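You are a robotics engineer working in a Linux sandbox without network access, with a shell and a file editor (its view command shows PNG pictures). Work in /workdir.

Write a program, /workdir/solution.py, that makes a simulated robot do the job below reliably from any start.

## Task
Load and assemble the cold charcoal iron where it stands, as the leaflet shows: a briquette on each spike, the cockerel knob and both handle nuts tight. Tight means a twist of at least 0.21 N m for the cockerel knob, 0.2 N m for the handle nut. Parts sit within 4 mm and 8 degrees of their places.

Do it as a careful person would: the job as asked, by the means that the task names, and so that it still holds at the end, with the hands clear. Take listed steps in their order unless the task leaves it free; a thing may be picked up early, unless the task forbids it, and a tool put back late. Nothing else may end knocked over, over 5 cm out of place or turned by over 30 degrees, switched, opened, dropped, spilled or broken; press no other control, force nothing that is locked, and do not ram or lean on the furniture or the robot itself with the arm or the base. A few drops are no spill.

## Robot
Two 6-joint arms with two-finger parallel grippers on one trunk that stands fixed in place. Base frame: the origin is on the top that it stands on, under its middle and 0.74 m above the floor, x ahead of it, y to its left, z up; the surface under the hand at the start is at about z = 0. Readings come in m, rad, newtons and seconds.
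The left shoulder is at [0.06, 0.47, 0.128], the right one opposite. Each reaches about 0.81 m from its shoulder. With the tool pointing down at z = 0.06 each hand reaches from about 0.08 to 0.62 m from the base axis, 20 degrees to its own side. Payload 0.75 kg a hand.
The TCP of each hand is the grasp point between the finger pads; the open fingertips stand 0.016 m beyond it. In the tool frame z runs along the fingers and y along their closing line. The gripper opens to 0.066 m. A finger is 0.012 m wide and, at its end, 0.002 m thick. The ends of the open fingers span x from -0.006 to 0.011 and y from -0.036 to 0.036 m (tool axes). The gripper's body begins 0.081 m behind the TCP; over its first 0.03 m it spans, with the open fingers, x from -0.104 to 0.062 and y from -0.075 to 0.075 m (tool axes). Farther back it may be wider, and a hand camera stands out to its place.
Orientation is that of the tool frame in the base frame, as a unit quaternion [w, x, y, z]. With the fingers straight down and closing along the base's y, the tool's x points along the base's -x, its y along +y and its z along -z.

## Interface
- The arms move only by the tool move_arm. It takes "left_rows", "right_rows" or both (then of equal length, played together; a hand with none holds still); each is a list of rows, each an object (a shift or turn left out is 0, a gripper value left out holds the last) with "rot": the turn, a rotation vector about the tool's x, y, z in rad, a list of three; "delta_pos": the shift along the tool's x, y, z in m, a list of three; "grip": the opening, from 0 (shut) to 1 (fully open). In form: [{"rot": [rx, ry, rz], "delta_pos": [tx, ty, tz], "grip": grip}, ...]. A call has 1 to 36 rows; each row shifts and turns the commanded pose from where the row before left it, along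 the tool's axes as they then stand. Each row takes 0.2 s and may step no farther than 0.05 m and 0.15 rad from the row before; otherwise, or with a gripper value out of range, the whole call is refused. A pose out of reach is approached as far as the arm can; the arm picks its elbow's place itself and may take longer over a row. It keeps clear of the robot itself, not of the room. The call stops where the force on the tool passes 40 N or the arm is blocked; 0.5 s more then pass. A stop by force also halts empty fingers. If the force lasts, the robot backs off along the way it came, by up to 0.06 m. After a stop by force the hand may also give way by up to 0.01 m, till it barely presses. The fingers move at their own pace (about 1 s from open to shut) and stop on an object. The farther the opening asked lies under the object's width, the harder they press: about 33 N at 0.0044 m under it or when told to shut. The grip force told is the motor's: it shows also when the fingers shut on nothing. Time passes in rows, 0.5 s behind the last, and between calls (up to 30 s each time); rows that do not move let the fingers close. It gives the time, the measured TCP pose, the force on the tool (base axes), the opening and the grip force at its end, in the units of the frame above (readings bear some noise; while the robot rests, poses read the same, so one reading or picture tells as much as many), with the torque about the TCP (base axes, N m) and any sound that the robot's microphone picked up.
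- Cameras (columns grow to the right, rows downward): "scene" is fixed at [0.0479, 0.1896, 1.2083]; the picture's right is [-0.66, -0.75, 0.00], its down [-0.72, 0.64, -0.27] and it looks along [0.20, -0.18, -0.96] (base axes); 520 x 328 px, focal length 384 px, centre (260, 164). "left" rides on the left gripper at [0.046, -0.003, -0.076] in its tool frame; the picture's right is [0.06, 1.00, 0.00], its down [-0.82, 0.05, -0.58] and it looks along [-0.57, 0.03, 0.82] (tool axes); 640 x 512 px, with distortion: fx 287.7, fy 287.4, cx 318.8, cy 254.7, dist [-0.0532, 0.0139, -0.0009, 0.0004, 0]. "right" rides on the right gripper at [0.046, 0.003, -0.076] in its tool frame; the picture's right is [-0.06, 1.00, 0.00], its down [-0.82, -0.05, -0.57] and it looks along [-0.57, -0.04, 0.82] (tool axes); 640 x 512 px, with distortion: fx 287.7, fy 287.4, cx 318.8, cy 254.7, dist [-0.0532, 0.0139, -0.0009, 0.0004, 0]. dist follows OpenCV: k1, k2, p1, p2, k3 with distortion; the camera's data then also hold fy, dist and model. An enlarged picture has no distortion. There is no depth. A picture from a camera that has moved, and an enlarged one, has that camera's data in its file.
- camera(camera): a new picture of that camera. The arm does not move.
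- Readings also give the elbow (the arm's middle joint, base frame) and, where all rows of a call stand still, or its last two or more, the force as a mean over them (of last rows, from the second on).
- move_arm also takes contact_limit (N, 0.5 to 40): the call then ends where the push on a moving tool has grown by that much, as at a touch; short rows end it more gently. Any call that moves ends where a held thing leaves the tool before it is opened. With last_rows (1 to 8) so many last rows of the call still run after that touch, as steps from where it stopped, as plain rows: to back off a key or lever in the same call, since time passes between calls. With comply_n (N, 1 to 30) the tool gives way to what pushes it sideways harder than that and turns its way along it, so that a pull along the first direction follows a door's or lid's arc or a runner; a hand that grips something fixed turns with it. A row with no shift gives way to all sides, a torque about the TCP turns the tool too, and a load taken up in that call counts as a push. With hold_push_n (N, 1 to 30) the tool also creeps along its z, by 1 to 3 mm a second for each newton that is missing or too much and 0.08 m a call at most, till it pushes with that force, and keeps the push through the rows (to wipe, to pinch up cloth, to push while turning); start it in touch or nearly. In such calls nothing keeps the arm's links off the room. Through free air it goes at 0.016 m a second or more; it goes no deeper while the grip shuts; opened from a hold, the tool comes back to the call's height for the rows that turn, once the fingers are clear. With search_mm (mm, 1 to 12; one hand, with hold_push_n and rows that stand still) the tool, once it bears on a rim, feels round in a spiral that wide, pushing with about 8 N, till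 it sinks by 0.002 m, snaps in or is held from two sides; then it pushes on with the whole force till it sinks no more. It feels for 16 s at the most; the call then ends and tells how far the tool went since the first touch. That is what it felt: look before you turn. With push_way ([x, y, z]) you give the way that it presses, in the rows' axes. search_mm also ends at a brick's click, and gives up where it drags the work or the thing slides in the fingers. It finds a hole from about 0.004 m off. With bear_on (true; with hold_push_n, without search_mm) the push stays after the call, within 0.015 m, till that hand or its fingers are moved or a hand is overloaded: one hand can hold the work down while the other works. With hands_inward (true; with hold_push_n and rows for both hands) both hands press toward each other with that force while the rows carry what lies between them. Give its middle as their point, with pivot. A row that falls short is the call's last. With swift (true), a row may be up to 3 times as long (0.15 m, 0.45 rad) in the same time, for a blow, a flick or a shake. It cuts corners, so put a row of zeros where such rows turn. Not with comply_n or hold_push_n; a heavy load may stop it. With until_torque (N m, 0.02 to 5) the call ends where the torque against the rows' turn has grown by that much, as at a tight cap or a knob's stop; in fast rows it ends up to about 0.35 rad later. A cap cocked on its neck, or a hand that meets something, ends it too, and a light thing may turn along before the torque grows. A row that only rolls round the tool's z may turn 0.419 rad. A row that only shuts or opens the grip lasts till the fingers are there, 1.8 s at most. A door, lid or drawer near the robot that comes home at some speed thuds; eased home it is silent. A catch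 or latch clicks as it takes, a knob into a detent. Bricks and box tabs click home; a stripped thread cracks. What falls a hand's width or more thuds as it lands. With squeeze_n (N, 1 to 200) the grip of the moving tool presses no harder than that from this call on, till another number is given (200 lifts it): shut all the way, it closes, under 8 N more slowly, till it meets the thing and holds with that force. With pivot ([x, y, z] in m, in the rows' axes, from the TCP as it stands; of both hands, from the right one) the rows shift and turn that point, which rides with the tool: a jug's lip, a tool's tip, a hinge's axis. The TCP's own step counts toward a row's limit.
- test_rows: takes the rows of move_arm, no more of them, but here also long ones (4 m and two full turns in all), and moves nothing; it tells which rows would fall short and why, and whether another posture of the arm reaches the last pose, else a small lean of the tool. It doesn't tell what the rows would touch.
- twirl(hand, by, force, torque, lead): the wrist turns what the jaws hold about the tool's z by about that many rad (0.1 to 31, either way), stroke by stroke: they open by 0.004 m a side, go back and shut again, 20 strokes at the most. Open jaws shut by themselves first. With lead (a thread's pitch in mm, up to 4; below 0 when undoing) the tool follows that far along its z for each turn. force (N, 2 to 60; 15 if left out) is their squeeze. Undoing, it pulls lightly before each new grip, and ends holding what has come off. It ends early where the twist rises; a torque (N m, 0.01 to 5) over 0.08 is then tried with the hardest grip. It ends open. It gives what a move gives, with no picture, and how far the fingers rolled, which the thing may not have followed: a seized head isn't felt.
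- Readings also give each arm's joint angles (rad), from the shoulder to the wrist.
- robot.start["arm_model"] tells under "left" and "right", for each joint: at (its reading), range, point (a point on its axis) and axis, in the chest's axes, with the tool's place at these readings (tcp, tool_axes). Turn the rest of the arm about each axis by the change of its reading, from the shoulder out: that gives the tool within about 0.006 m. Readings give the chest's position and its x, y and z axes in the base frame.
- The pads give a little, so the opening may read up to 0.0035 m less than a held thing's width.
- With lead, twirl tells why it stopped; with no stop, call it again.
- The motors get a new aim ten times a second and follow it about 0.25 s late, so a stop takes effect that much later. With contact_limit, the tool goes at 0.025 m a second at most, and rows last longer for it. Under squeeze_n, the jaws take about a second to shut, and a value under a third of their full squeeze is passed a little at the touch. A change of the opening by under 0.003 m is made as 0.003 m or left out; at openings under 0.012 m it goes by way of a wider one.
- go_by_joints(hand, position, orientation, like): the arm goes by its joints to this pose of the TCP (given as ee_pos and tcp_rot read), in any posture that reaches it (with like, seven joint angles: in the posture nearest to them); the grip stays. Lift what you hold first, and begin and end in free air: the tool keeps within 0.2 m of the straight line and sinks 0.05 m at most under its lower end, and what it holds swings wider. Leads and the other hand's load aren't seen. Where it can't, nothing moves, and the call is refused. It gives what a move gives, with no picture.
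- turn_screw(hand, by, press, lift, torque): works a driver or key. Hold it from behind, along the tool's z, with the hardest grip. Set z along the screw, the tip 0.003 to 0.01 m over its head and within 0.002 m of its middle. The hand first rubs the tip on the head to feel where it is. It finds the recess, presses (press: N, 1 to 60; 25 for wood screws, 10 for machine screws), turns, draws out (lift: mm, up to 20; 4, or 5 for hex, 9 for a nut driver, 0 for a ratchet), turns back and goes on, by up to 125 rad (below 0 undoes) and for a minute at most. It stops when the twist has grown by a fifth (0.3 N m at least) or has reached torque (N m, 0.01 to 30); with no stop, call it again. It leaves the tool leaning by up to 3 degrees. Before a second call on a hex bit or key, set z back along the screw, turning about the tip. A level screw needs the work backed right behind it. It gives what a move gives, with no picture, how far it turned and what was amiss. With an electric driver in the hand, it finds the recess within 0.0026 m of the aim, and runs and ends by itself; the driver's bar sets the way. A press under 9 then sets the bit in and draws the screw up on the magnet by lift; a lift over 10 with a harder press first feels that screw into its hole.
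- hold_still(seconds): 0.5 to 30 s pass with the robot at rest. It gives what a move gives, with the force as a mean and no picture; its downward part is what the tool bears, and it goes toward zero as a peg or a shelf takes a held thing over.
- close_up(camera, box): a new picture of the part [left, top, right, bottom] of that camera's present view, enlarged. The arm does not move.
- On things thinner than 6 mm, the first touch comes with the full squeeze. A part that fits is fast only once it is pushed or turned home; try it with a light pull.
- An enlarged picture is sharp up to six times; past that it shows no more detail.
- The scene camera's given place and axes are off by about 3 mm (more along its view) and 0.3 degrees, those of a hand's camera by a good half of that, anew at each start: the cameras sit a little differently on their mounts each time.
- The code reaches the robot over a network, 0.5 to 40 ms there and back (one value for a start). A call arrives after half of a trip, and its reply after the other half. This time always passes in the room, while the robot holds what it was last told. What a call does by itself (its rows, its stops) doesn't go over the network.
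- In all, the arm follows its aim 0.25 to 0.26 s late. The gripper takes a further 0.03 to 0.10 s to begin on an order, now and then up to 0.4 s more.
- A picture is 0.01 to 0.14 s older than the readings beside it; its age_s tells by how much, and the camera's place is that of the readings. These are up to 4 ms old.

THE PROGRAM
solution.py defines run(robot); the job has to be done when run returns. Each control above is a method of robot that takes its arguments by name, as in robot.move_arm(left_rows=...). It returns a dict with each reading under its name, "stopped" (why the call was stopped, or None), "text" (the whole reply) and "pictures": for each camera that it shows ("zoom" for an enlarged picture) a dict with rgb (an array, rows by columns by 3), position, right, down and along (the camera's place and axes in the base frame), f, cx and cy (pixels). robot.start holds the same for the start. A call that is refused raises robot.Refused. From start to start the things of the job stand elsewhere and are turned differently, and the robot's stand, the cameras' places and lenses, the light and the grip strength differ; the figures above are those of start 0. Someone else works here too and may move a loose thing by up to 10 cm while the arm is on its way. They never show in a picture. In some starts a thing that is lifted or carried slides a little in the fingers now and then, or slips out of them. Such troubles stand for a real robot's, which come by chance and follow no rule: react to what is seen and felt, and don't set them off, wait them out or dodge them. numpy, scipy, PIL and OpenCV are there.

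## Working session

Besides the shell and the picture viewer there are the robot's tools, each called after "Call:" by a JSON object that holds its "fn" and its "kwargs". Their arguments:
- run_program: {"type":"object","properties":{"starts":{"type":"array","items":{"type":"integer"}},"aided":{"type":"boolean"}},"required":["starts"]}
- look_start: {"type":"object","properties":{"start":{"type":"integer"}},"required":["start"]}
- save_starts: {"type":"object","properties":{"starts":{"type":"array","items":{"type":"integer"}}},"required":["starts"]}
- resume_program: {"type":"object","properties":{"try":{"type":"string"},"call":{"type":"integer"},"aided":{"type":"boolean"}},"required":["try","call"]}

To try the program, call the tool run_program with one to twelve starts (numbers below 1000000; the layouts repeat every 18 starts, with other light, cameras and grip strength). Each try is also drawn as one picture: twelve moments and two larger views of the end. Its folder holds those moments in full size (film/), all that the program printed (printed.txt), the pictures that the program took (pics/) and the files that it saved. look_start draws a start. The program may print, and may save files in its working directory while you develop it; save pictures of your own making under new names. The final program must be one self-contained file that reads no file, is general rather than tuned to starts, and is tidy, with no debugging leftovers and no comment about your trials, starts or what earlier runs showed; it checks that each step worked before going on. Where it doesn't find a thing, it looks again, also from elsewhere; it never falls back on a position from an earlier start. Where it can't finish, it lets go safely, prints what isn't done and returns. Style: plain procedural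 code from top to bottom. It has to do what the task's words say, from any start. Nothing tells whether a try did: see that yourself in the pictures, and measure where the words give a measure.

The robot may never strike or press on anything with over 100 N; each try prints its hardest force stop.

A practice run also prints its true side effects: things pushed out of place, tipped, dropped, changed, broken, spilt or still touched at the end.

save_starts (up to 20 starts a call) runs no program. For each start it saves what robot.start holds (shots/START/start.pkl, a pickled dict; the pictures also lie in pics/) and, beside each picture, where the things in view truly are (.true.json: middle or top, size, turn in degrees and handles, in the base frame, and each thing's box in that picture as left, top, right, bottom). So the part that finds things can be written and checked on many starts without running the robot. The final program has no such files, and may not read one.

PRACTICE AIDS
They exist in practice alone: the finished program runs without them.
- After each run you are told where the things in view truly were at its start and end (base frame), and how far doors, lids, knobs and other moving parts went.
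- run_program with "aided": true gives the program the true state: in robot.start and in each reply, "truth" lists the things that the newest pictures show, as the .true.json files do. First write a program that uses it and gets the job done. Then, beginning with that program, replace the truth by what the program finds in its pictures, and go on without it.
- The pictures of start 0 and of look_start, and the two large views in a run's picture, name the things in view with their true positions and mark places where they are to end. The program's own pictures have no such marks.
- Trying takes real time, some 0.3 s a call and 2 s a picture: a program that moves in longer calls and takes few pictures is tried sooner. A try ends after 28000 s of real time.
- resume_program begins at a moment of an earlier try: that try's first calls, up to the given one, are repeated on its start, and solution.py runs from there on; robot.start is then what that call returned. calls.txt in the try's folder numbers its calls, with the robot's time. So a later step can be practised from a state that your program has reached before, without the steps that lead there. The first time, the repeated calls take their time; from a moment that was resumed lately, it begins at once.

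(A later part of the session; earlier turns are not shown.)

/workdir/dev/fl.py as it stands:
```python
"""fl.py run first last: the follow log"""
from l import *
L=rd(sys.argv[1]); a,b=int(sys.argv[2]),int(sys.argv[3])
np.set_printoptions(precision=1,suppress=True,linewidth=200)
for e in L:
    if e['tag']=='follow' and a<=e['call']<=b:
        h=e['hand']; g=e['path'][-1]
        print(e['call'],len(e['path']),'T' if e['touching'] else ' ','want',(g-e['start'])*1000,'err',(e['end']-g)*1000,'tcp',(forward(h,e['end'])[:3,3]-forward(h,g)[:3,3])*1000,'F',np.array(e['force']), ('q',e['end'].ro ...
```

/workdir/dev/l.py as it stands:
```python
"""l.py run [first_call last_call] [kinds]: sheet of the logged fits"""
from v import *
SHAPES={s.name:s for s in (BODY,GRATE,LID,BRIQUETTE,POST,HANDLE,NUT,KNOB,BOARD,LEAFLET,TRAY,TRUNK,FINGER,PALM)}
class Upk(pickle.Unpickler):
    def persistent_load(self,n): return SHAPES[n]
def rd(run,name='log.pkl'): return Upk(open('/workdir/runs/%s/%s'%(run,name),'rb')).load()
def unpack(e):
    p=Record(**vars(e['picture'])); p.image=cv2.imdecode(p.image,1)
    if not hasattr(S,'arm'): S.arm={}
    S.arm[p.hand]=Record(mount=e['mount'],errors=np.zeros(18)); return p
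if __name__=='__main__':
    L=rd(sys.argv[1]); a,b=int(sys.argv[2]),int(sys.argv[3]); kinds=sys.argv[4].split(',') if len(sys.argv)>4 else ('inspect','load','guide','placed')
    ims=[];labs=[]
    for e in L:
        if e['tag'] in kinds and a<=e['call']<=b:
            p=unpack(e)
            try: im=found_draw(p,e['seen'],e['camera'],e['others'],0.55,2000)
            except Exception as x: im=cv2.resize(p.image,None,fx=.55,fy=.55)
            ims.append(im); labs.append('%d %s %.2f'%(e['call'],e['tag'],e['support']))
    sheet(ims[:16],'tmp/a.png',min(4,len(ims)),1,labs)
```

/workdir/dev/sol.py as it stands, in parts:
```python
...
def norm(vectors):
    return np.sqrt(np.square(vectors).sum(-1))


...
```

```bash
cd /workdir && grep -E "STOPPED.*force" runs/03[0-2]_*/detail.txt | cut -c1-90; cat > dev/t35.py <<'E'
from l import *
np.set_printoptions(precision=2,suppress=True,linewidth=200)
A=[]
for run in sys.argv[1:]:
    for e in rd(run):
        if e['tag']=='follow':
            A.append((e['end'][2],norm(np.array(e['force'])),e['hand']=='left',{'lid':1,'grate':2,None:0}.get(e['load'],3),bool(e['stopped'] and 'force' in e['stopped']),e['touching'],e['end'][1]))
            if A[-1][4]: print(run,e['call'],e['load'],e['start'],(e['path'][0]-e['start'])*1000,len(e['path']))
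A=np.array(A,float)
for ld in range(4):
    for lo,hi in ((0,.5),(.5,.6),(.6,.7),(.7,.8),(.8,1),(1,1.3),(1.3,3)):
        m=(A[:,3]==ld)&(A[:,0]>=lo)&(A[:,0]<hi)&(A[:,5]==0)
        if m.sum()>5: print('load',ld,'bend',lo,hi,m.sum(),'F 50/90/99/max',np.percentile(A[m,1],[50,90,99,100]).round(),'stops',A[m,4].sum())
E
python dev/t35.py $(cd runs; ls -d 03[0-2]_*); python dev/fl.py 032_start14 376 428 | cut -c1-150 | tail -32
```

```text
runs/031_start38/detail.txt:[307] STOPPED move_arm stopped in row 1 (left hand): the force
runs/032_start12/detail.txt:[683] STOPPED move_arm stopped in row 1 (right hand): the forc
runs/032_start14/detail.txt:[418] STOPPED move_arm stopped in row 1 (left hand): the force
runs/032_start14/detail.txt:[421] STOPPED move_arm stopped in row 5 (left hand): the force
runs/032_start4/detail.txt:[359] STOPPED move_arm stopped in row 1 (left hand): the force 
runs/032_start4/detail.txt:[371] STOPPED move_arm stopped in row 1 (left hand): the force 
031_start38 307 lid [ 1.24  0.76  0.84 -0.47  1.45 -1.96] [ 0.55 -8.3  -0.77  1.94 -0.67  0.59] 1
032_start12 683 handle [ 1.07  0.4   1.17  0.2   1.34 -0.55] [ -1.84 -32.96  19.65   0.3  -23.09  -3.  ] 1
032_start14 418 lid [ 1.22  0.74  0.85 -0.35  1.45 -1.84] [  1.46 -20.53  36.21  -2.68 -27.56  12.42] 1
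032_start14 421 lid [ 1.22  0.74  0.81 -0.34  1.5  -1.87] [-0.    0.02 -0.76  0.02  0.69 -0.28] 26
032_start4 359 lid [ 1.21  0.73  0.9  -0.4   1.42 -1.85] [  1.39 -15.    -4.25   1.8    2.03   8.08] 1
032_start4 371 lid [ 1.22  0.73  0.88 -0.4   1.45 -1.86] [ -4.82 -15.09  14.22   1.28 -24.11  -7.4 ] 1
load 0 bend 0.5 0.6 41 F 50/90/99/max [22. 25. 26. 26.] stops 0.0
load 0 bend 0.6 0.7 171 F 50/90/99/max [19. 25. 28. 30.] stops 0.0
load 0 bend 0.7 0.8 628 F 50/90/99/max [13. 23. 28. 29.] stops 0.0
load 0 bend 0.8 1 855 F 50/90/99/max [ 9. 21. 25. 27.] stops 0.0
load 0 bend 1 1.3 1665 F 50/90/99/max [ 7. 17. 21. 24.] stops 0.0
load 0 bend 1.3 3 5933 F 50/90/99/max [ 5. 11. 16. 19.] stops 0.0
load 1 bend 0.8 1 247 F 50/90/99/max [13. 24. 31. 36.] stops 5.0
load 1 bend 1 1.3 72 F 50/90/99/max [16. 21. 22. 22.] stops 0.0
load 1 bend 1.3 3 61 F 50/90/99/max [15. 16. 19. 20.] stops 0.0
load 2 bend 0.5 0.6 9 F 50/90/99/max [24. 29. 29. 30.] stops 0.0
load 2 bend 0.7 0.8 11 F 50/90/99/max [22. 27. 32. 32.] stops 0.0
load 2 bend 0.8 1 160 F 50/90/99/max [11. 25. 29. 30.] stops 0.0
load 2 bend 1 1.3 96 F 50/90/99/max [12. 25. 26. 27.] stops 0.0
load 2 bend 1.3 3 54 F 50/90/99/max [11. 12. 15. 16.] stops 0.0
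load 3 bend 0.5 0.6 19 F 50/90/99/max [20. 28. 29. 30.] stops 0.0
load 3 bend 0.6 0.7 122 F 50/90/99/max [15. 26. 31. 31.] stops 0.0
load 3 bend 0.7 0.8 103 F 50/90/99/max [18. 27. 29. 30.] stops 0.0
load 3 bend 0.8 1 871 F 50/90/99/max [ 8. 22. 26. 29.] stops 0.0
load 3 bend 1 1.3 1614 F 50/90/99/max [ 7. 17. 22. 31.] stops 1.0
load 3 bend 1.3 3 1385 F 50/90/99/max [ 7. 10. 16. 19.] stops 0.0
389 1   want [0.  0.  0.  2.8 0.  0. ] err [ 0.1 -0.2 -0.4 -2.8  2.8  0. ] tcp [0.3 0.6 0.4] F [ 3.5 -8.4 -8.5] 
390 1   want [ 0.   0.   0.   2.5 -3.7  0. ] err [-0.1 -0.7 -2.9  4.4  4.2  0. ] tcp [-0.8  0.   1. ] F [ -1.5   4.5 -10.6] 
391 1   want [ 0.   0.   0.  -3.9  0.  -4.2] err [-0.  -0.3  6.1  3.8 -7.7  0.2] tcp [-0.6 -0.6 -1.9] F [  8.1 -23.   -3.8] 
392 3 T want [ 0.  23.3  0.   0.   0.   0. ] err [  0.4 -19.    0.1   0.2   3.9  -0. ] tcp [-0.3  0.3 10.6] F [-3.6  7.9 -3.8] 
393 1 T want [ 0.  22.3  0.   0.   0.   0. ] err [ -0.4 -18.9   0.2  -0.1  -0.    4. ] tcp [ 0.4 -0.3 10.6] F [-2.9 10.  -4.3] 
395 2   want [ -0.2  -4.7 -18.   -2.5  14.9  -9.8] err [ 0.4  5.  -2.5  2.6  6.4  2.8] tcp [-0.9  0.5 -2.3] F [ -1.9   4.3 -11.4] 
397 1   want [ -1.8  -7.3  16.8  -3.1 -18.9   0.7] err [ 1.6 -0.5  7.5 -1.9 -0.3  2.3] tcp [-0.9  1.  -2. ] F [ 12.3 -32.9  -5.4] 
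398 1   want [ 0.   0.   0.  -2.8 -7.4  0. ] err [-0.1 -0.2  0.2  0.9  0.3 -0. ] tcp [-0.1  0.1 -0. ] F [  4.4 -12.7  -6.8] 
399 3 T want [ 0.  21.9  0.   0.   0.   0. ] err [ -0.2 -16.8   0.1  -4.1   0.   -2. ] tcp [ 0.9 -0.   9.8] F [-5.9 11.9 -5.2] 
400 1 T want [ 0.  20.9  0.   0.   0.   0. ] err [ -0.8 -19.3  -0.6   0.3  -0.4  -1. ] tcp [ 0.6 -0.4 11.1] F [-3.8  8.6 -4.7] 
402 2   want [ -0.4  -6.4 -16.3   8.2  16.7  -3. ] err [-0.2  6.2  2.5 -6.4  1.6 -8. ] tcp [ 1.   1.3 -3.9] F [  0.3  -2.6 -12.6] 
404 1   want [ 2.8 -2.  -0.   6.1 -6.7 13.3] err [-2.6 -0.1 -5.5  4.9  6.3 -2.3] tcp [0.5 0.6 1.3] F [  4.5 -11.  -11.3] 
405 1   want [ 0.   0.   0.   2.6 -4.1  0. ] err [-0.3 -0.   3.4  4.4 -7.5  3. ] tcp [-0.4 -1.  -1.2] F [  9.5 -23.9  -3.2] 
406 1   want [ 0.   0.   0.  -3.7  4.5 -3.9] err [ 0.1 -0.   0.1  3.7 -4.4  3.9] tcp [-0.5 -1.1 -0.1] F [  5.9 -17.5  -6.3] 
407 1   want [ 0.   0.   0.  -4.1  4.4 -3.7] err [-0.1 -1.3 -4.5  4.2  7.8 -1.3] tcp [-0.9  0.4  1.7] F [ 2.3 -6.  -9.1] 
408 1   want [ 0.   0.   0.  -3.7 -3.8  0. ] err [ 0.8  0.3 -0.3 -9.   3.3  2. ] tcp [1.  0.9 0.5] F [  3.7 -11.   -4.9] 
409 1   want [ 0.   0.   0.   6.9 -3.   0. ] err [ 0.1 -0.5 -0.5  0.  -2.3 -4. ] tcp [ 0.1 -0.6  0.5] F [  7.2 -20.2  -3.3] 
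410 1   want [0. 0. 0. 0. 3. 0.] err [ 0.  -0.6  4.7 -0.1 -4.9  0. ] tcp [-0.  -0.1 -1.1] F [  6.9 -18.3  -5.7] 
411 1   want [0.  0.  0.  0.  0.  3.9] err [-0.4 -0.3 -0.1  1.8  0.1 -3.9] tcp [-0.1 -0.   0.1] F [  4.  -10.8  -7.6] 
412 1   want [0.  0.  0.  0.  0.  3.4] err [ 0.3 -0.6  0.6 -1.7 -0.1  7.6] tcp [0.1 0.1 0.2] F [  5.9 -16.2  -5.3] 
413 3 T want [ 0.  28.2  0.   0.   0.   0. ] err [ -0.1 -12.9  -0.2  -0.1   3.2   0. ] tcp [-0.   0.3  7.3] F [-7.9 21.1 -9.4] 
414 1 T want [ 0.  16.5  0.   0.   0.   0. ] err [  0.5 -13.4  -3.4   0.1   2.1  -2. ] tcp [-0.  -0.7  8.6] F [-3.4  8.3 -6. ] 
416 2   want [  1.7 -15.7  -3.4  -5.6   4.4  -6.5] err [ -2.4  14.6 -15.6   2.4  13.   -7.5] tcp [ 1.   0.2 -3.7] F [  6.3 -13.4 -13.6] 
418 1   want [  1.5 -20.5  36.2  -2.7 -27.6  12.4] err [ -1.9  21.  -20.4   7.7  17.1  -5.4] tcp [-0.1 -0.2 -6.2] F [-4.7 16.2 -7.6] 
419 1   want [0. 0. 0. 0. 0. 0.] err [-0.1  0.2 -0.1  0.3 -0.3 -2. ] tcp [ 0.  -0.1 -0.1] F [-5.2 14.6 -7.2] 
420 2   want [ -0.   -1.2 -57.    2.4  53.9 -22.1] err [-0.4  0.8 -2.4  2.4  3.9 -5.9] tcp [-0.3  0.3  0.1] F [ -4.8  14.8 -10.8] 
421 26   want [-443.4 -519.2 1072.6  -60.2 -719.3 -188. ] err [  409.6   508.7 -1005.8    66.1   684.8   180. ] tcp [ -81.  -225.1   40.9] F [-6.5 18.
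422 1   want [0. 0. 0. 0. 0. 0.] err [ 2.2  1.  -1.5  0.3  0.   0. ] tcp [-1.1 -0.9 -0.1] F [-7.2 18.4 -5.5] 
423 2   want [ -0.   -0.6 -61.6   1.9  57.8 -23. ] err [  6.8   4.8  -9.4   1.2   7.3 -11. ] tcp [-3.5 -2.2  0.1] F [ -8.   21.3 -10.1] 
424 25   want [-418.6 -513.9 1078.3  -69.5 -749.9 -146. ] err [  1.4  19.7   1.9 -10.6  -0.6   7. ] tcp [-0.5  1.4 -8.7] F [ 0.1 -0.6 -0.1] 
425 8 T want [  -1.3   54.3   45.   -52.6 -106.9   77. ] err [ 1.4  8.7 -7.2 -5.5 12.8 12. ] tcp [ 0.4  0.8 -1.9] F [-5.2  3.  14.2] 
427 4   want [ -0.2 -75.2 -44.6  63.3 106.1 -84.3] err [ 3.  18.5 -7.9 -4.7 -5.1  2.3] tcp [ 1.3 -2.6 -5.3] F [ 2.1 -0.4 -7.8] 
```

```bash
cd /workdir && grep -E "entry lid" runs/03[0-2]_*/detail.txt | sed 's/runs.//; s/.detail.txt//; s/entry lid//' | awk '{printf "%s; ", $0} NR%3==0{print ""}'; python dev/l.py 032_start14 366 417
```

```text
030_start20:[312]  [-0.2  0.3 -1.8] [ -0.2  -0.3 -11.2]; 030_start21:[322]  [-0.1  0.2 -0.4] [-1.   0.7 -5.5]; 030_start23:[288]  [-0.4  0.7  2.6] [ 0.  -0.5 -5.3]; 
030_start24:[288]  [ 0.1 -0.   0.4] [-0.7  0.7 -8.2]; 030_start25:[376]  [0.1 0.1 0.6] [-0.1  0.3 -5.7]; 030_start27:[305]  [-0.1  0.   3.1] [ -0.3   1.1 -11.8]; 
030_start29:[299]  [-0.1 -0.2  2.4] [  0.3  -1.3 -10. ]; 030_start30:[318]  [ 0.3  0.1 -2.9] [ -0.3  -0.3 -10.6]; 030_start31:[302]  [-0.2 -0.3 -1.7] [-1.2 -0.3 -9.6]; 
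030_start33:[312]  [ 0.3 -0.6 -0.2] [ -0.7   0.7 -12. ]; 030_start34:[289]  [ 0.1  0.4 -0.3] [ 0.1 -0.7 -6.3]; 030_start35:[289]  [ 0.2 -0.3  1.7] [ 0.1 -0.4 -8.4]; 
031_start36:[305]  [-0.8  0.3 -2. ] [ 0.6  0.5 -6.8]; 031_start37:[274]  [ 0.3  0.1 -0.2] [-0.  -0.7 -9.2]; 031_start38:[313]  [-0.1 -0.1  2.9] [ 0.3  0.2 -3.7]; 
031_start39:[296]  [-0.  -0.4  3.2] [-0.3  0.5 -5.1]; 031_start40:[308]  [-0.4  1.2  2.3] [-0.5  1.2 -7.9]; 031_start42:[294]  [-0.1  0.4 -2.9] [-0.9  0.5 -9.1]; 
031_start44:[292]  [-0.4  0.1 -2.5] [ 0.4 -0.1 -7.4]; 031_start46:[321]  [-0.   0.3 -1.1] [-0.7 -0.5 -9.9]; 031_start48:[291]  [-0.1 -0.  -1.8] [-0.3  1.2 -8.7]; 
031_start49:[316]  [ 0.  -0.2  0.9] [-0.1  0.2 -5.2]; 031_start50:[278]  [-0.1  0.3 -2.1] [-0.1 -0.4 -7.4]; 031_start51:[287]  [ 0.3 -0.1 -0.9] [ 0.7  0.  -7.8]; 
032_start0:[340]  [-0.4  0.   0.5] [-0.3  0.1 -6.7]; 032_start1:[298]  [-0.   0.8  1. ] [ 0.5 -0.2 -6.1]; 032_start10:[320]  [-0.  -0.1 -1.4] [-0.3  0.3 -8. ]; 
032_start12:[375]  [ 0.3  0.2 -1.7] [ -0.6   0.2 -10.2]; 032_start14:[379]  [ 0.3  0.  -2.4] [ 1.4 -0.4 -2.7]; 032_start14:[393]  [0.8 0.4 0.8] [-1.   0.4  0.6]; 
032_start14:[400]  [ 0.2 -0.1  1.6] [1.2 0.4 1.1]; 032_start14:[414]  [ 0.1  0.1 -2. ] [-0.4  0.3 -1.4]; 032_start15:[353]  [-0.1  0.3 -3.1] [  0.4   0.6 -10.6]; 
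032_start2:[300]  [0.1 0.3 1. ] [  0.2   0.2 -12.7]; 032_start3:[402]  [-0.   0.4  0.9] [-0.3  0.2 -8.7]; 032_start4:[367]  [0.5 0.1 0.3] [-0.7  0.4 -2. ]; 
032_start4:[410]  [ 0.1 -0.2  1.4] [-1.4  1.5 -4.6]; 032_start6:[281]  [-0.3 -0.4 -0.9] [-0.   0.7 -6.2]; 032_start8:[333]  [ 0.  -0.3 -1.5] [ -0.4   1.6 -10.8]; 
032_start9:[426]  [-0.7 -0.4  0.8] [ 0.9  0.5 -6.4]; 032_start9:[440]  [0.2 0.1 0.5] [-0.3 -0.6 -8.4]; 
```

View /workdir/tmp/a.png

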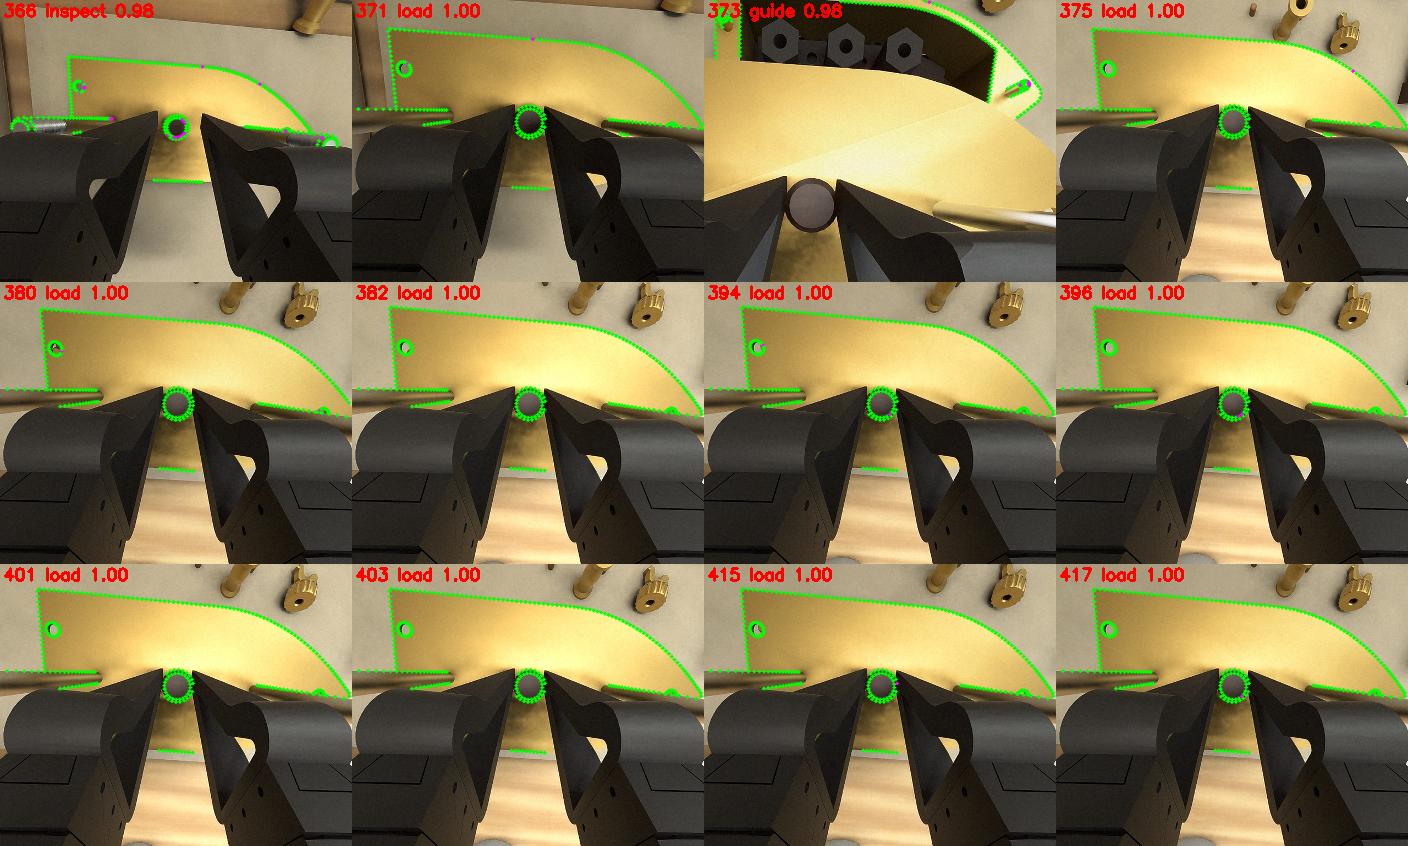

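```bash
cd /workdir && cat build.sh && wc -l src/*.py dev/x*.py && cat src/10_base.py src/30_arm.py
```

```text
#!/bin/bash
# build.sh [experiment]: concatenates the sources (and an experiment that overrides run) into solution.py
cd /workdir
cat src/*.py > dev/sol.py
if [ -n "$1" ]; then cat dev/sol.py dev/xlib.py "$@" > solution.py; else cp dev/sol.py solution.py; fi
python -c "import ast;ast.parse(open('/workdir/solution.py').read())" && wc -l solution.py
    87 src/10_base.py
   222 src/20_shapes.py
   183 src/30_arm.py
   146 src/40_vision.py
    89 src/42_search.py
    59 src/45_calib.py
    90 src/50_moves.py
   107 src/60_survey.py
   170 src/62_find.py
   211 src/70_plan.py
   267 src/80_handle.py
   124 src/85_screw.py
    94 src/88_recover.py
   121 src/90_main.py
    46 dev/x1.py
    21 dev/x10.py
    32 dev/x11.py
    34 dev/x2.py
    13 dev/x3.py
     7 dev/x4.py
    26 dev/x5.py
    34 dev/x6.py
    19 dev/x7.py
    14 dev/x8.py
    21 dev/x9.py
    17 dev/xf.py
    53 dev/xlib.py
    34 dev/xs.py
  2341 total
"""Load and assemble the charcoal iron: grate, briquettes, lid, knob, posts, handle, nuts."""
import math
from types import SimpleNamespace as Record

import cv2
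import numpy as np
from scipy import linalg, ndimage
from scipy.spatial import ConvexHull
from scipy.spatial.transform import Rotation

MM = 0.001
DEG = np.pi / 180
EX, EY, EZ = np.eye(3)
ORIGIN = np.eye(4)
HANDS = ("right", "left")
S = Record()  # all that the program knows during one run


class Trouble(Exception):
    """A step did not go as planned."""


# ---------------------------------------------------------------- poses

def turn(vector):
    """The rotation matrix of a rotation vector."""
    return cv2.Rodrigues(np.array(vector, float))[0]


def turn_of(matrix):
    """The rotation vector of a rotation matrix."""
    return Rotation.from_matrix(matrix[:3, :3]).as_rotvec()


def pose(place=(0, 0, 0), rotation=np.eye(3)):
    result = ORIGIN.copy()
    result[:3, :3], result[:3, 3] = rotation, place
    return result


def spin(axis, angle):
    return pose(rotation=turn(axis * angle))


def inverse(frame):
    return pose(-frame[:3, :3].T @ frame[:3, 3], frame[:3, :3].T)


def carry(frame, points):
    return points @ frame[:3, :3].T + frame[:3, 3]


def nudged(frame, change):
    """The pose shifted by change[:3] and turned about its own origin by change[3:]."""
    return pose(frame[:3, 3] + change[:3], turn(change[3:]) @ frame[:3, :3])


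def change_to(start, end):
    return np.r_[end[:3, 3] - start[:3, 3], turn_of(end[:3, :3] @ start[:3, :3].T)]


def shifted(frame, shift):
    return pose(frame[:3, 3] + shift, frame[:3, :3])


def norm(vectors):
    return np.sqrt(np.square(vectors).sum(-1))


def unit(vectors):
    return vectors / (norm(vectors)[..., None] + 1e-12)


def angle_between(one, other):
    return np.arccos(np.clip(unit(one) @ unit(other), -1, 1))


def spread(shift, rotation):
    """The covariance of a pose from its deviations in mm and degrees."""
    return np.diag(np.r_[np.ones(3) * shift * MM, np.ones(3) * rotation * DEG] ** 2)


def tool_pose(place, yaw=0.0, pitch=0.0, roll=0.0):
    """Fingers down; a pitch above 0 swings them towards the hand camera's side."""
    return pose(place, turn(EZ * yaw) @ np.diag([-1.0, 1, -1]) @ turn(EY * pitch) @ turn(EX * roll))


# ---------------------------------------------------------------- the arms

SIDE = {"right": 1, "left": -1}
UPPER_ARM, UPPER_ARM_LEAN, FOREARM, WRIST_TO_TCP = 0.30585, 0.19595, 0.3, 0.2
JOINT_LOW = np.array([-1.5, -1.6, 0.42, -2.6, 0.3, -2.95])
JOINT_HIGH = np.array([1.9, 1.17, 2.9, 2.6, 2.14, 2.95])
FULL_OPENING = 0.066


def shoulder(hand):
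    return np.array([0.06, -0.47 * SIDE[hand], 0.128])


def forward(hand, joints):
    """The tool's pose at these joint angles, for an arm without errors."""
    side = SIDE[hand]
    heading, lean, pitch = turn(EZ * side * joints[0]), joints[1] + UPPER_ARM_LEAN, joints[1] + joints[2]
    wrist = heading @ [UPPER_ARM * np.sin(lean) + FOREARM * np.sin(pitch), 0,
                       UPPER_ARM * np.cos(lean) + FOREARM * np.cos(pitch)]
    axes = heading @ turn(EY * pitch) @ turn(EZ * side * joints[3]) @ turn(EY * joints[4]) @ turn(EZ * side * joints[5])
    return pose(shoulder(hand) + wrist + WRIST_TO_TCP * axes[:, 2], axes)


def backward(hand, tool):
    """The joint angles for a tool pose (elbow up), for an arm without errors."""
    side = SIDE[hand]
    wrist = tool[:3, 3] - WRIST_TO_TCP * tool[:3, 2] - shoulder(hand)
    heading, reach = math.atan2(wrist[1], wrist[0]), math.hypot(*wrist)
    bend = math.acos(min((reach ** 2 - UPPER_ARM ** 2 - FOREARM ** 2) / (2 * UPPER_ARM * FOREARM), 1))
    lean = math.acos(wrist[2] / reach) - math.atan2(FOREARM * math.sin(bend), UPPER_ARM + FOREARM * math.cos(bend))
    rest = (turn(EZ * heading) @ turn(EY * (lean + bend))).T @ tool[:3, :3]
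    return np.array([side * heading, lean - UPPER_ARM_LEAN, bend + UPPER_ARM_LEAN,
                     side * math.atan2(rest[1, 2], rest[0, 2]), math.atan2(math.hypot(*rest[:2, 2]), rest[2, 2]),
                     side * math.atan2(rest[2, 1], -rest[2, 0])])


def true_tool(hand, joints, errors=None):
    """Where the tool truly is at these joint readings. The errors are joint offsets, then those
    of the arm's seat, then those of the camera's mount."""
    errors = S.arm[hand].errors if errors is None else errors
    return nudged(pose(shoulder(hand)), errors[6:12]) @ pose(-shoulder(hand)) @ forward(hand, joints + errors[:6])


def joints_for(hand, tool):
    """The joint readings at which the tool truly has this pose."""
    errors = S.arm[hand].errors
    back = turn(-errors[9:12])
    return backward(hand, pose(shoulder(hand) - back @ (shoulder(hand) + errors[6:9]), back) @ tool) - errors[:6]


def in_range(joints):
    return bool(np.all(joints > JOINT_LOW) and np.all(joints < JOINT_HIGH))


def tool_now(hand):
    return true_tool(hand, S.arm[hand].joints)


def slack(joints):
    """How far the aim of each joint lies from where it rests: the middle (sag) and the half
    width (friction) of that band."""
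    elbow_load = 3.67 * np.sin(joints[1] + joints[2]) + 0.7 * np.sin(joints[1] + joints[2] + joints[4])
    load = 5.8 * np.sin(joints[1] + UPPER_ARM_LEAN) + elbow_load
    return (np.array([0, -4.8 * (load - 3.1), -2.5 * elbow_load, 0, 0, 0]) * MM,
            np.array([2.1, 3.5 + 1.5 * abs(load), 6.3, 2.3, 2.8, 2.3]) * MM)


def read_pose(reply, hand):
    return pose(reply[hand + "_ee_pos"], Rotation.from_quat(np.roll(reply[hand + "_tcp_rot"], -1)).as_matrix())


def read_joints(reply, hand):
    """The joint angles, refined by the finer reading of the tool's place."""
    joints = np.delete(reply[hand + "_joint angles"], 2)
    place = forward(hand, joints)[:3, 3]
    slopes = np.array([forward(hand, joints + 1e-5 * axis)[:3, 3] - place for axis in np.eye(6)]) / 1e-5
    return joints + slopes @ np.linalg.solve(slopes.T @ slopes + 0.02 * np.eye(3), reply[hand + "_ee_pos"] - place)


def take_reading(hand, reply, aim=None, touching=False):
    """Note a reply. Without an aim the robot has chosen its own, near where the tool is."""
    arm = S.arm[hand]
    arm.joints, arm.width = read_joints(reply, hand), reply[hand + "_width"]
    sag, friction = slack(arm.joints)
    if aim is None:
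        arm.lead, arm.push = np.zeros(6), np.zeros(6)
    else:
        arm.lead = aim - arm.joints - sag if touching else np.clip(aim - arm.joints - sag, -friction, friction)
    return reply


def follow(hand, path, touching=False, grip=None, rest=0, relaxed=False, **options):
    """Drive through a list of joint readings, one row each. The aim of a joint is led by its friction
    while it is to move, so that the joint itself keeps to the path. Relaxed, the other joints cease to press."""
    arm = S.arm[hand]
    joints, lead, rows = arm.joints, arm.push if relaxed else arm.lead, []
    last = forward(hand, joints + slack(joints)[0] + arm.lead)
    for target in path:
        sag, friction = slack(target)
        moving = np.abs(target - joints) > 1e-9
        lead = np.clip(lead + np.where(moving, 4 * (target - joints), -arm.push), -friction, friction)
        joints, aim, arm.push = target, target + sag + lead, lead * moving
        step = inverse(last) @ forward(hand, aim)
        pieces = int(max(norm(step[:3, 3]) / 0.049, norm(turn_of(step)) / 0.149)) + 1
        rows += [{"delta_pos": (turn(-turn_of(step) * piece / pieces) @ step[:3, 3] / pieces).tolist(),
                  "rot": (turn_of(step) / pieces).tolist()} for piece in range(pieces)]
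        last = forward(hand, aim)
    if grip is not None:
        rows[0]["grip"] = float(np.clip(grip / FULL_OPENING, 0, 1))
    rows += [{}] * rest
    for first in range(0, len(rows), 36):
        reply = S.robot.move_arm(**{hand + "_rows": rows[first:first + 36]}, **options)
        if reply["stopped"]:
            return take_reading(hand, reply)
    return take_reading(hand, reply, aim, touching)


def line(hand, start, end, step):
    """The joint readings along a straight line between two true poses, without the first."""
    change = change_to(start, end)
    count = int(max(norm(change[:3]) / step, norm(change[3:]) / (3 * step))) + 1
    return [joints_for(hand, nudged(start, change * (index + 1) / count)) for index in range(count)]


def sweep(hand, start, end):
    """The joint readings of an even joint move, without the first."""
    change = np.abs(end - start)
    count = int(max(change @ [0.55, 0.55, 0.4, 0.2, 0.2, 0] / 0.05, change[5] / 0.135, change[3:5].max() / 0.1)) + 1
    return [start + (end - start) * (index + 1) / count for index in range(count)]


def move_straight(hand, target, step=0.012, **options):
    return follow(hand, line(hand, tool_now(hand), target, step), **options)


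def swung(hand, joints, point, height):
    """The joint readings with a point of the tool brought to a height by the shoulder alone."""
    for _ in range(3):
        place = carry(true_tool(hand, joints), point)
        joints = joints + np.eye(6)[1] * (place[2] - height) / norm((place - shoulder(hand))[:2])
    return joints


def settle(hand, target, point=(0, 0, 0), lever=0.0, tolerance=0.4 * MM, rise=1.5 * MM, tries=8, above=0.0):
    """Bring a point of the tool, and all within a lever's length of it, to where the target pose has it, or so
    far above that the shoulder alone will lower it there. Each joint that moves ends a little off, so the last
    millimetres sideways are left to as few of the light joints as possible. Gives the miss that is left."""
    arm, point, lever = S.arm[hand], np.array(point, float), max(lever, 15 * MM)
    wanted = carry(target, point)
    for attempt in range(tries + 1):
        joints = swung(hand, arm.joints, point, wanted[2]) if above else arm.joints
        tool = true_tool(hand, joints)
        miss, twist = wanted - carry(tool, point), change_to(tool, target)[3:]
        miss[2] = wanted[2] + above - carry(tool_now(hand), point)[2]
        if abs(miss[2]) > rise or norm(miss[:2]) > 3.5 * MM or norm(twist[:2]) > 1.5 * DEG:
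            goal = swung(hand, joints_for(hand, target), point, wanted[2] + above)
        else:
            light = np.eye(6)[[0 if norm(miss[:2]) > 2 * MM or joints[4] < 0.7 else 3, 4, 5]]
            moved = [true_tool(hand, joints + 1e-4 * axis) for axis in light]
            effect = np.array([np.r_[(carry(one, point) - carry(tool, point))[:2], lever * change_to(tool, one)[5]]
                               for one in moved]) / 1e-4
            change = np.linalg.lstsq(effect.T, np.r_[miss[:2], lever * twist[2]], rcond=0.02)[0]
            goal = arm.joints + change * (np.abs(change) * norm(effect) > tolerance) @ light
        if attempt == tries or np.array_equal(goal, arm.joints):
            return miss
        follow(hand, [goal])


def bend(hand):
    """Bend an outstretched arm by its joints, as a move of the tool from there may take the elbow the wrong way."""
    joints = S.arm[hand].joints
    if joints[2] < JOINT_LOW[2] - 0.03:
        joints = joints + np.array([0, -0.5, 1, 0, -0.5, 0]) * (0.65 - joints[2])
        tool = forward(hand, joints)
        take_reading(hand, S.robot.go_by_joints(hand=hand, position=tool[:3, 3].tolist(), like=np.insert(joints, 2, 0).tolist(),
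                                                orientation=np.roll(Rotation.from_matrix(tool[:3, :3]).as_quat(), 1).tolist()))


def set_grip(hand, width, **options):
    arm = S.arm[hand]
    aim = arm.joints + slack(arm.joints)[0] + arm.lead
    reply = S.robot.move_arm(**{hand + "_rows": [{"grip": float(np.clip(width / FULL_OPENING, 0, 1))}]}, **options)
    return take_reading(hand, reply, aim, touching=True)
```

```bash
cd /workdir && cat src/50_moves.py src/70_plan.py
```

```text
# ---------------------------------------------------------------- moving about

def carefully(reply):
    if reply["stopped"]:
        raise Trouble(reply["stopped"])


def hand_things(tool, width, load=None):
    """The gripper at this pose, with what it holds (whose frame is given in the tool's)."""
    return fingers(tool, width) + [thing(PALM, tool)] + ([thing(load.shape, tool @ load.frame)] if load else [])


def obstacles(*left_out):
    return [item for item in S.fixtures + S.parts if item.frame is not None and not any(item is one for one in left_out)]


def raised(hand, joints, height):
    """The joint readings with the tool brought up to a height, and drawn in as far as that needs."""
    tool = true_tool(hand, joints)
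    inwards = unit((shoulder(hand) - tool[:3, 3]) * [1, 1, 0])
    for pull in np.arange(0, 0.2, 0.01):
        higher = joints_for(hand, shifted(tool, max(height - tool[2, 3], 0) * EZ + pull * inwards))
        if higher[2] > JOINT_LOW[2] + 0.2 or height <= tool[2, 3]:
            break
    return np.clip(higher, JOINT_LOW, JOINT_HIGH)


def ways(hand, start, goal):
    """Lists of stops between two joint readings, the most direct first."""
    far = norm(true_tool(hand, start)[:2, 3] - true_tool(hand, goal)[:2, 3]) > 0.08
    heights = (0, 0.06, 0.1, 0.13, 0.17, 0.21, 0.25, 0.3)[3 * far:]
    for height in heights:
        yield [start, raised(hand, start, height), raised(hand, goal, height), goal]
    middle = joints_for(hand, tool_pose((0.3, -0.2 * SIDE[hand], 0.26)))
    for height in heights[::2]:
        up, over = raised(hand, start, height), raised(hand, goal, height)
        yield [start, up, np.r_[middle[:5], up[5]], np.r_[middle[:5], over[5]], over, goal]


def travel(hand, target, width=None):
    """Go to a pose in free air, by the lowest way that stays well clear of everything."""
    arm, goal = S.arm[hand], joints_for(hand, target)
    others = obstacles(arm.load and arm.load.part)
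    if not in_range(goal):
        raise Trouble("a pose is out of reach")
    bend(hand)

    def room(joints):
        return gap(hand_things(true_tool(hand, joints), max(arm.width, width or 0), arm.load), others, 25 * MM)

    wanted = min(room(arm.joints), room(goal)) - 2 * MM
    best, best_path = min(wanted, 5 * MM) - 1e-6, None
    for stops in ways(hand, arm.joints, goal):
        path = [joints for start, end in zip(stops, stops[1:]) if norm(end - start) > 1e-6
                for joints in sweep(hand, start, end)] or [goal]
        least = wanted
        for one, other in zip([arm.joints] + path, path):
            least = min(least, room(other), room((one + other) / 2)) if least > best else least
        if least > best:
            best, best_path = least, path
        if best >= wanted:
            break
    if best_path is None:
        raise Trouble("no free way for the arm")
    carefully(follow(hand, best_path, grip=width, rest=1))


def use(hand):
    """Give the middle of the table to this hand."""
    for other in HANDS:
        if other != hand and S.busy[other]:
            park(other)
    S.busy[hand] = True


def park(hand):
    travel(hand, tool_pose((0.3, -0.42 * SIDE[hand], 0.3)))
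    S.busy[hand] = False


def viewpoint(point, yaw, pitch, roll, distance):
    """A tool pose whose camera sees the point past the fingers, from this distance."""
    tool = tool_pose((0, 0, 0), yaw, pitch, roll)
    return shifted(tool, point - carry(tool, np.array([0.046, 0, -0.076]) + distance * unit(np.array([-0.22, 0, 1]))))


def is_free(hand, tool, width=FULL_OPENING, room=25 * MM):
    return in_range(joints_for(hand, tool)) and gap(hand_things(tool, width), obstacles(), room) >= room


# ---------------------------------------------------------------- planning how to take a part and put it down

def turns_about(axis, step):
    return [spin(axis, angle * DEG) for angle in range(0, 360, step)]


def flipped(turns):
    return turns + [one @ spin(EX, np.pi) for one in turns]


def make_grips(point, tip, widths, pitches, cost=0.0):
    """Tool poses in a part's frame, with the fingertips so many mm beyond a point. widths tells for each yaw
    of the jaws what they meet. Grips with a cost of their own are kept for tight places."""
    return [Record(frame=tool_pose(np.array(point) * MM, yaw * DEG, pitch * DEG) @ pose(EZ * (tip - 16) * MM),
                   width=width * MM, pitch=pitch, spare=cost > 0,
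                   cost=cost + min(abs(pitch), 60) / 30 + 0.5 * (width > min(widths.values())))
            for yaw, width in widths.items() for pitch in pitches]


def steep_grips(heights, tip, widths):
    """Grips for a lying part: the usual one, then shallower ones at other heights along its axis."""
    return make_grips((0, 0, heights[0]), tip, widths, STEEP) + \
        [grip for height in heights for grip in make_grips((0, 0, height), 3, widths, STEEP, 1)]


HOVER = 40 * MM
GENTLE = [0, 6, -6, 12, -12, 18, -18, 25, -25]
STEEP = [angle * way for angle in [*range(32, 100, 5), 110, 125, 140] for way in (1, -1)]
ALL_ROUND, HEXAGON = range(0, 360, 15), {90: 24.6, 0: 28.4}
GRIPS = {"lid": make_grips((0, 0, 15), 8, dict.fromkeys(ALL_ROUND, 20), GENTLE),
         "grate": make_grips((*GRATE_KNOB, 41), 9, dict.fromkeys(ALL_ROUND, 14), GENTLE),
         "handle": make_grips((0, 0, 0), 6, {0: 27.8}, GENTLE + [32, -32])
         + [grip for x in (-20, 20) for grip in make_grips((x, 0, 0), 6, {0: 27.2}, GENTLE + [32, -32], 1)],
         "briquette": make_grips((0, 0, 13), 7, HEXAGON, GENTLE) + steep_grips((13, 0), 7, HEXAGON),
         "post": make_grips((0, 0, 25.5), 9, {0: 22}, GENTLE) + steep_grips((25.5,), 5, {0: 22}),
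         "nut": make_grips((0, 0, 2.5), 7, {0: 25.8}, GENTLE) + steep_grips((2.5,), 6, {0: 25.8}),
         "knob": make_grips((0, 0, 2), 6.5, {0: 26}, GENTLE) + steep_grips((2, -3, 5), 6, {0: 26})}
# The turns of a part that make no difference to a grip or to its place.
SAME = {"lid": [pose()], "grate": [pose()], "handle": flipped(turns_about(EZ, 180)), "briquette": flipped(turns_about(EZ, 60)),
        "post": flipped(turns_about(EZ, 10)), "nut": turns_about(EZ, 10), "knob": turns_about(EZ, 10)}


RIGHTS_ITSELF = {"knob": 30, "nut": 15, "briquette": 10}  # from a lean of so many degrees, when let go


def strain(hand, tool, lift):
    """How awkward a pose and the one above it are for the arm; infinite if it cannot take them."""
    spare = np.inf
    for height in (lift, 0):
        if tool[2, 2] > -0.5 or np.min(spare) < 0.04:
            return np.inf
        joints = joints_for(hand, shifted(tool, EZ * height))
        spare = np.minimum(spare, np.minimum(joints - JOINT_LOW, JOINT_HIGH - joints))
    return 2 * np.maximum(1 - spare / [0.3, 0.3, 0.5, 0.3, 0.3, 0.3], 0).sum() + 0.1 * abs(joints[5]) + 0.3 * abs(joints[3]) if spare.min() > 0.04 else np.inf


def crowding(tool, width, others, part):
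    """How tight it is for the open gripper at this pose; infinite if it has no room."""
    if lowest(thing(PALM, tool)) < 6 * MM:
        return np.inf
    tips = gap(fingers(tool, width), others, 6 * MM)
    palm = gap([thing(PALM, tool)], others + [part], 20 * MM) if tips > 1.2 * MM else 0
    return (20 * MM - palm) / (8 * MM) + (6 * MM - tips) / (3 * MM) if palm > 6 * MM else np.inf


def easiest(hand, part, choices, lift, width):
    """Of these choices, each a tool pose, the part's pose and an extra cost, the easiest, with its whole cost."""
    best, others, least = (None, None, np.inf), obstacles(part), np.inf
    for tool, frame, cost in sorted(((tool, frame, cost + strain(hand, tool, lift)) for tool, frame, cost in choices),
                                    key=lambda choice: choice[2]):
        if cost == np.inf or cost + min(least, 0.7) > best[2] - 0.1:
            break
        tight = crowding(tool, width, others, thing(part.shape, frame))
        best, least = (tool, frame, cost + tight) if cost + tight < best[2] else best, min(least, tight)
    return best


def picks_of(part, frame, steepest=180, hands=HANDS, lift=HOVER):
    """For each hand and grip, the easiest way to take the part where it has this pose; the best first."""
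    picks = []
    for spare in (False, True):
        grips = [grip for grip in GRIPS[part.shape.name] if abs(grip.pitch) <= steepest and grip.spare == spare]
        for hand, grip in [(hand, grip) for hand in hands for grip in grips if not spare or len(picks) < 3]:
            choices = [(frame @ same @ grip.frame, frame, grip.cost) for same in SAME[part.shape.name]]
            opening = grip.width + (6 if spare else 8) * MM
            tool, _, cost = easiest(hand, part, choices, lift, opening)
            if tool is not None:
                picks.append(Record(hand=hand, grip=grip, cost=cost, tool=tool, held=inverse(tool) @ frame, opening=opening))
    return sorted(picks, key=lambda pick: pick.cost)


def best_move(part, picks, goals_of, lift):
    """The best of these picks with which the part can be lowered by lift into a goal.
    goals_of gives for a pick the poses to choose from, each with an extra cost."""
    best = None
    for pick in picks:
        if best and pick.cost >= best.cost:
            break
        choices = [(goal @ inverse(pick.held), goal, pick.cost + extra) for goal, extra in goals_of(pick)]
        _, goal, cost = easiest(pick.hand, part, choices, lift, pick.grip.width + 6 * MM)
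        if goal is not None and (best is None or cost < best.cost):
            best = Record(**{**vars(pick), "goal": goal, "cost": cost, "part": part, "final": False,
                             "goals_of": goals_of, "lift": lift})
    return best


def final_move(part, picks, step):
    """A move into the part's place. What is screwed on is held along its axis."""
    goals = [(seat_of(step) @ same, 0) for same in SAME[part.shape.name]]
    picks = [pick for pick in picks if abs(pick.grip.pitch) <= (0 if step.torque else 32)]
    move = best_move(part, picks, lambda pick: goals, step.depth + (7 if step.torque else 18) * MM)
    if move:
        move.final = True
    return move


def standing_move(part, picks, spot):
    """A move that stands the part upright at a free spot."""
    def goals_of(pick):
        axis = pick.held[:3, 2] * np.sign(pick.held[:3, 2] @ pick.grip.frame[2, :3])
        pitch = np.arctan2(axis[0], -axis[2]) / DEG
        leans = [lean for lean in range(0, RIGHTS_ITSELF.get(part.shape.name, 0) + 1, 5) if lean == 0 or abs(pitch) - lean > 35]
        return [(resting(part.shape, spot, (tool_pose(spot, yaw * DEG, (pitch - np.sign(pitch) * lean) * DEG) @ pick.held)[:3, :3]).frame,
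                 lean / 10) for lean in leans if abs(pitch) - lean < 60 for yaw in range(0, 360, 30)]
    return best_move(part, picks, goals_of, HOVER)


def free_spots(part, giver, taker):
    """Places with level ground and room all round, in easy reach of both hands: the best first, and well apart."""
    crowd = np.vstack([carry(item.frame, item.shape.skin) for item in obstacles(part)])
    crowd, ranked, spots = crowd[crowd[:, 2] > (BOARD_HEIGHT + 1) * MM], [], []
    for x in np.arange(0.14, 0.5, 0.02):
        for y in np.arange(-0.4, 0.3, 0.02):
            spot = np.array([x, y, 0.03])
            distances = norm(crowd[:, :2] - spot[:2]) - part.shape.radius
            room = (distances - 0.5 * np.maximum(crowd[:, 2] - 0.06, 0)).min()
            reach = max(norm((spot - shoulder(giver))[:2]) - 0.09, norm((spot - shoulder(taker))[:2]))
            if distances.min() > 20 * MM and reach < 0.56 and is_level(spot, part.shape.radius + 12 * MM):
                ranked.append((0.1 * norm(spot[:2] - part.frame[:2, 3]) - min(room, 0.07) + max(reach - 0.5, 0), spot))
    for _, spot in sorted(ranked, key=lambda entry: entry[0]):
        if len(spots) < 10 and all(norm(spot - other) > 0.05 for other in spots) and \
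                gap([resting(part.shape, spot, np.eye(3))], obstacles(part, S.board)) > -0.1 * MM:
            spots.append(spot)
    return spots


def hands_for(step):
    """The hands that reach a step's place."""
    tool = tool_pose(carry(seat_of(step), GRIPS[step.shape.name][0].frame[:3, 3]))
    return [hand for hand in HANDS if not step.torque or strain(hand, tool, step.depth + 7 * MM) < np.inf]


def is_upright(part):
    return max((part.frame @ same)[2, 2] for same in SAME[part.shape.name]) > np.cos(20 * DEG)


def staging_move(part, picks, step):
    """A move that stands the part where a hand can take it into its place, or at least stands it up."""
    moves = []
    for giver in [hand for hand in HANDS if any(pick.hand == hand for pick in picks)]:
        for taker in sorted({giver, *hands_for(step)}):
            wanted = len(moves) + 3
            for spot in free_spots(part, giver, taker):
                move = len(moves) < wanted and standing_move(part, [pick for pick in picks if pick.hand == giver], spot)
                upright = resting(part.shape, spot, np.eye(3)).frame
                onward = move and final_move(part, picks_of(part, upright, 0 if step.torque else 18, [taker]), step)
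                if onward or move and not is_upright(part):
                    move.cost += onward.cost if onward else 4
                    moves.append(move)
    return min(moves, key=lambda move: move.cost, default=None)


def turning_move(part, picks, step):
    """A move that lays the part down elsewhere, turned so that it can be stood upright afterwards."""
    moves = []
    for hand in sorted({pick.hand for pick in picks}, key=lambda hand: min(pick.cost for pick in picks if pick.hand == hand)):
        for spot in free_spots(part, hand, hand):
            for yaw in range(0, 360, 30):
                frame = resting(part.shape, spot, turn(EZ * yaw * DEG) @ at_ease(part)).frame
                move = best_move(part, [pick for pick in picks if pick.hand == hand], lambda pick: [(frame, 0)], HOVER)
                onward = move and (standing_move(part, picks_of(part, frame, 92, [hand]), spot) if step else Record(cost=0))
                if onward:
                    move.cost += onward.cost
                    moves.append(move)
            if len(moves) > 2:
                break
        if moves:
            return min(moves, key=lambda move: move.cost)


def next_move(step):
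    """What to do next for a step: put a part in its place, or first make that possible."""
    for part in sorted(loose(step.shape), key=lambda part: min(norm(part.frame[:2, 3] - other.frame[:2, 3]) for other in obstacles(part)), reverse=True):
        move = final_move(part, picks_of(part, part.frame, 0 if step.torque else 32, hands_for(step)), step)
        if move:
            return move
    parts = [(part, picks_of(part, part.frame)) for part in loose(step.shape)]
    for prepare in (staging_move, turning_move):
        for part, picks in parts:
            move = (prepare is staging_move or not is_upright(part)) and prepare(part, picks, step)
            if move:
                return move
    for part, _ in parts:
        for other in sorted((other for other in S.parts if other is not part and not other.placed),
                            key=lambda other: norm(other.frame[:2, 3] - part.frame[:2, 3]))[:2]:
            move = norm(other.frame[:2, 3] - part.frame[:2, 3]) < other.shape.radius + 0.06 and turning_move(other, picks_of(other, other.frame), None)
            if move:
                return move
    raise Trouble("no way to take a " + step.shape.name)
```

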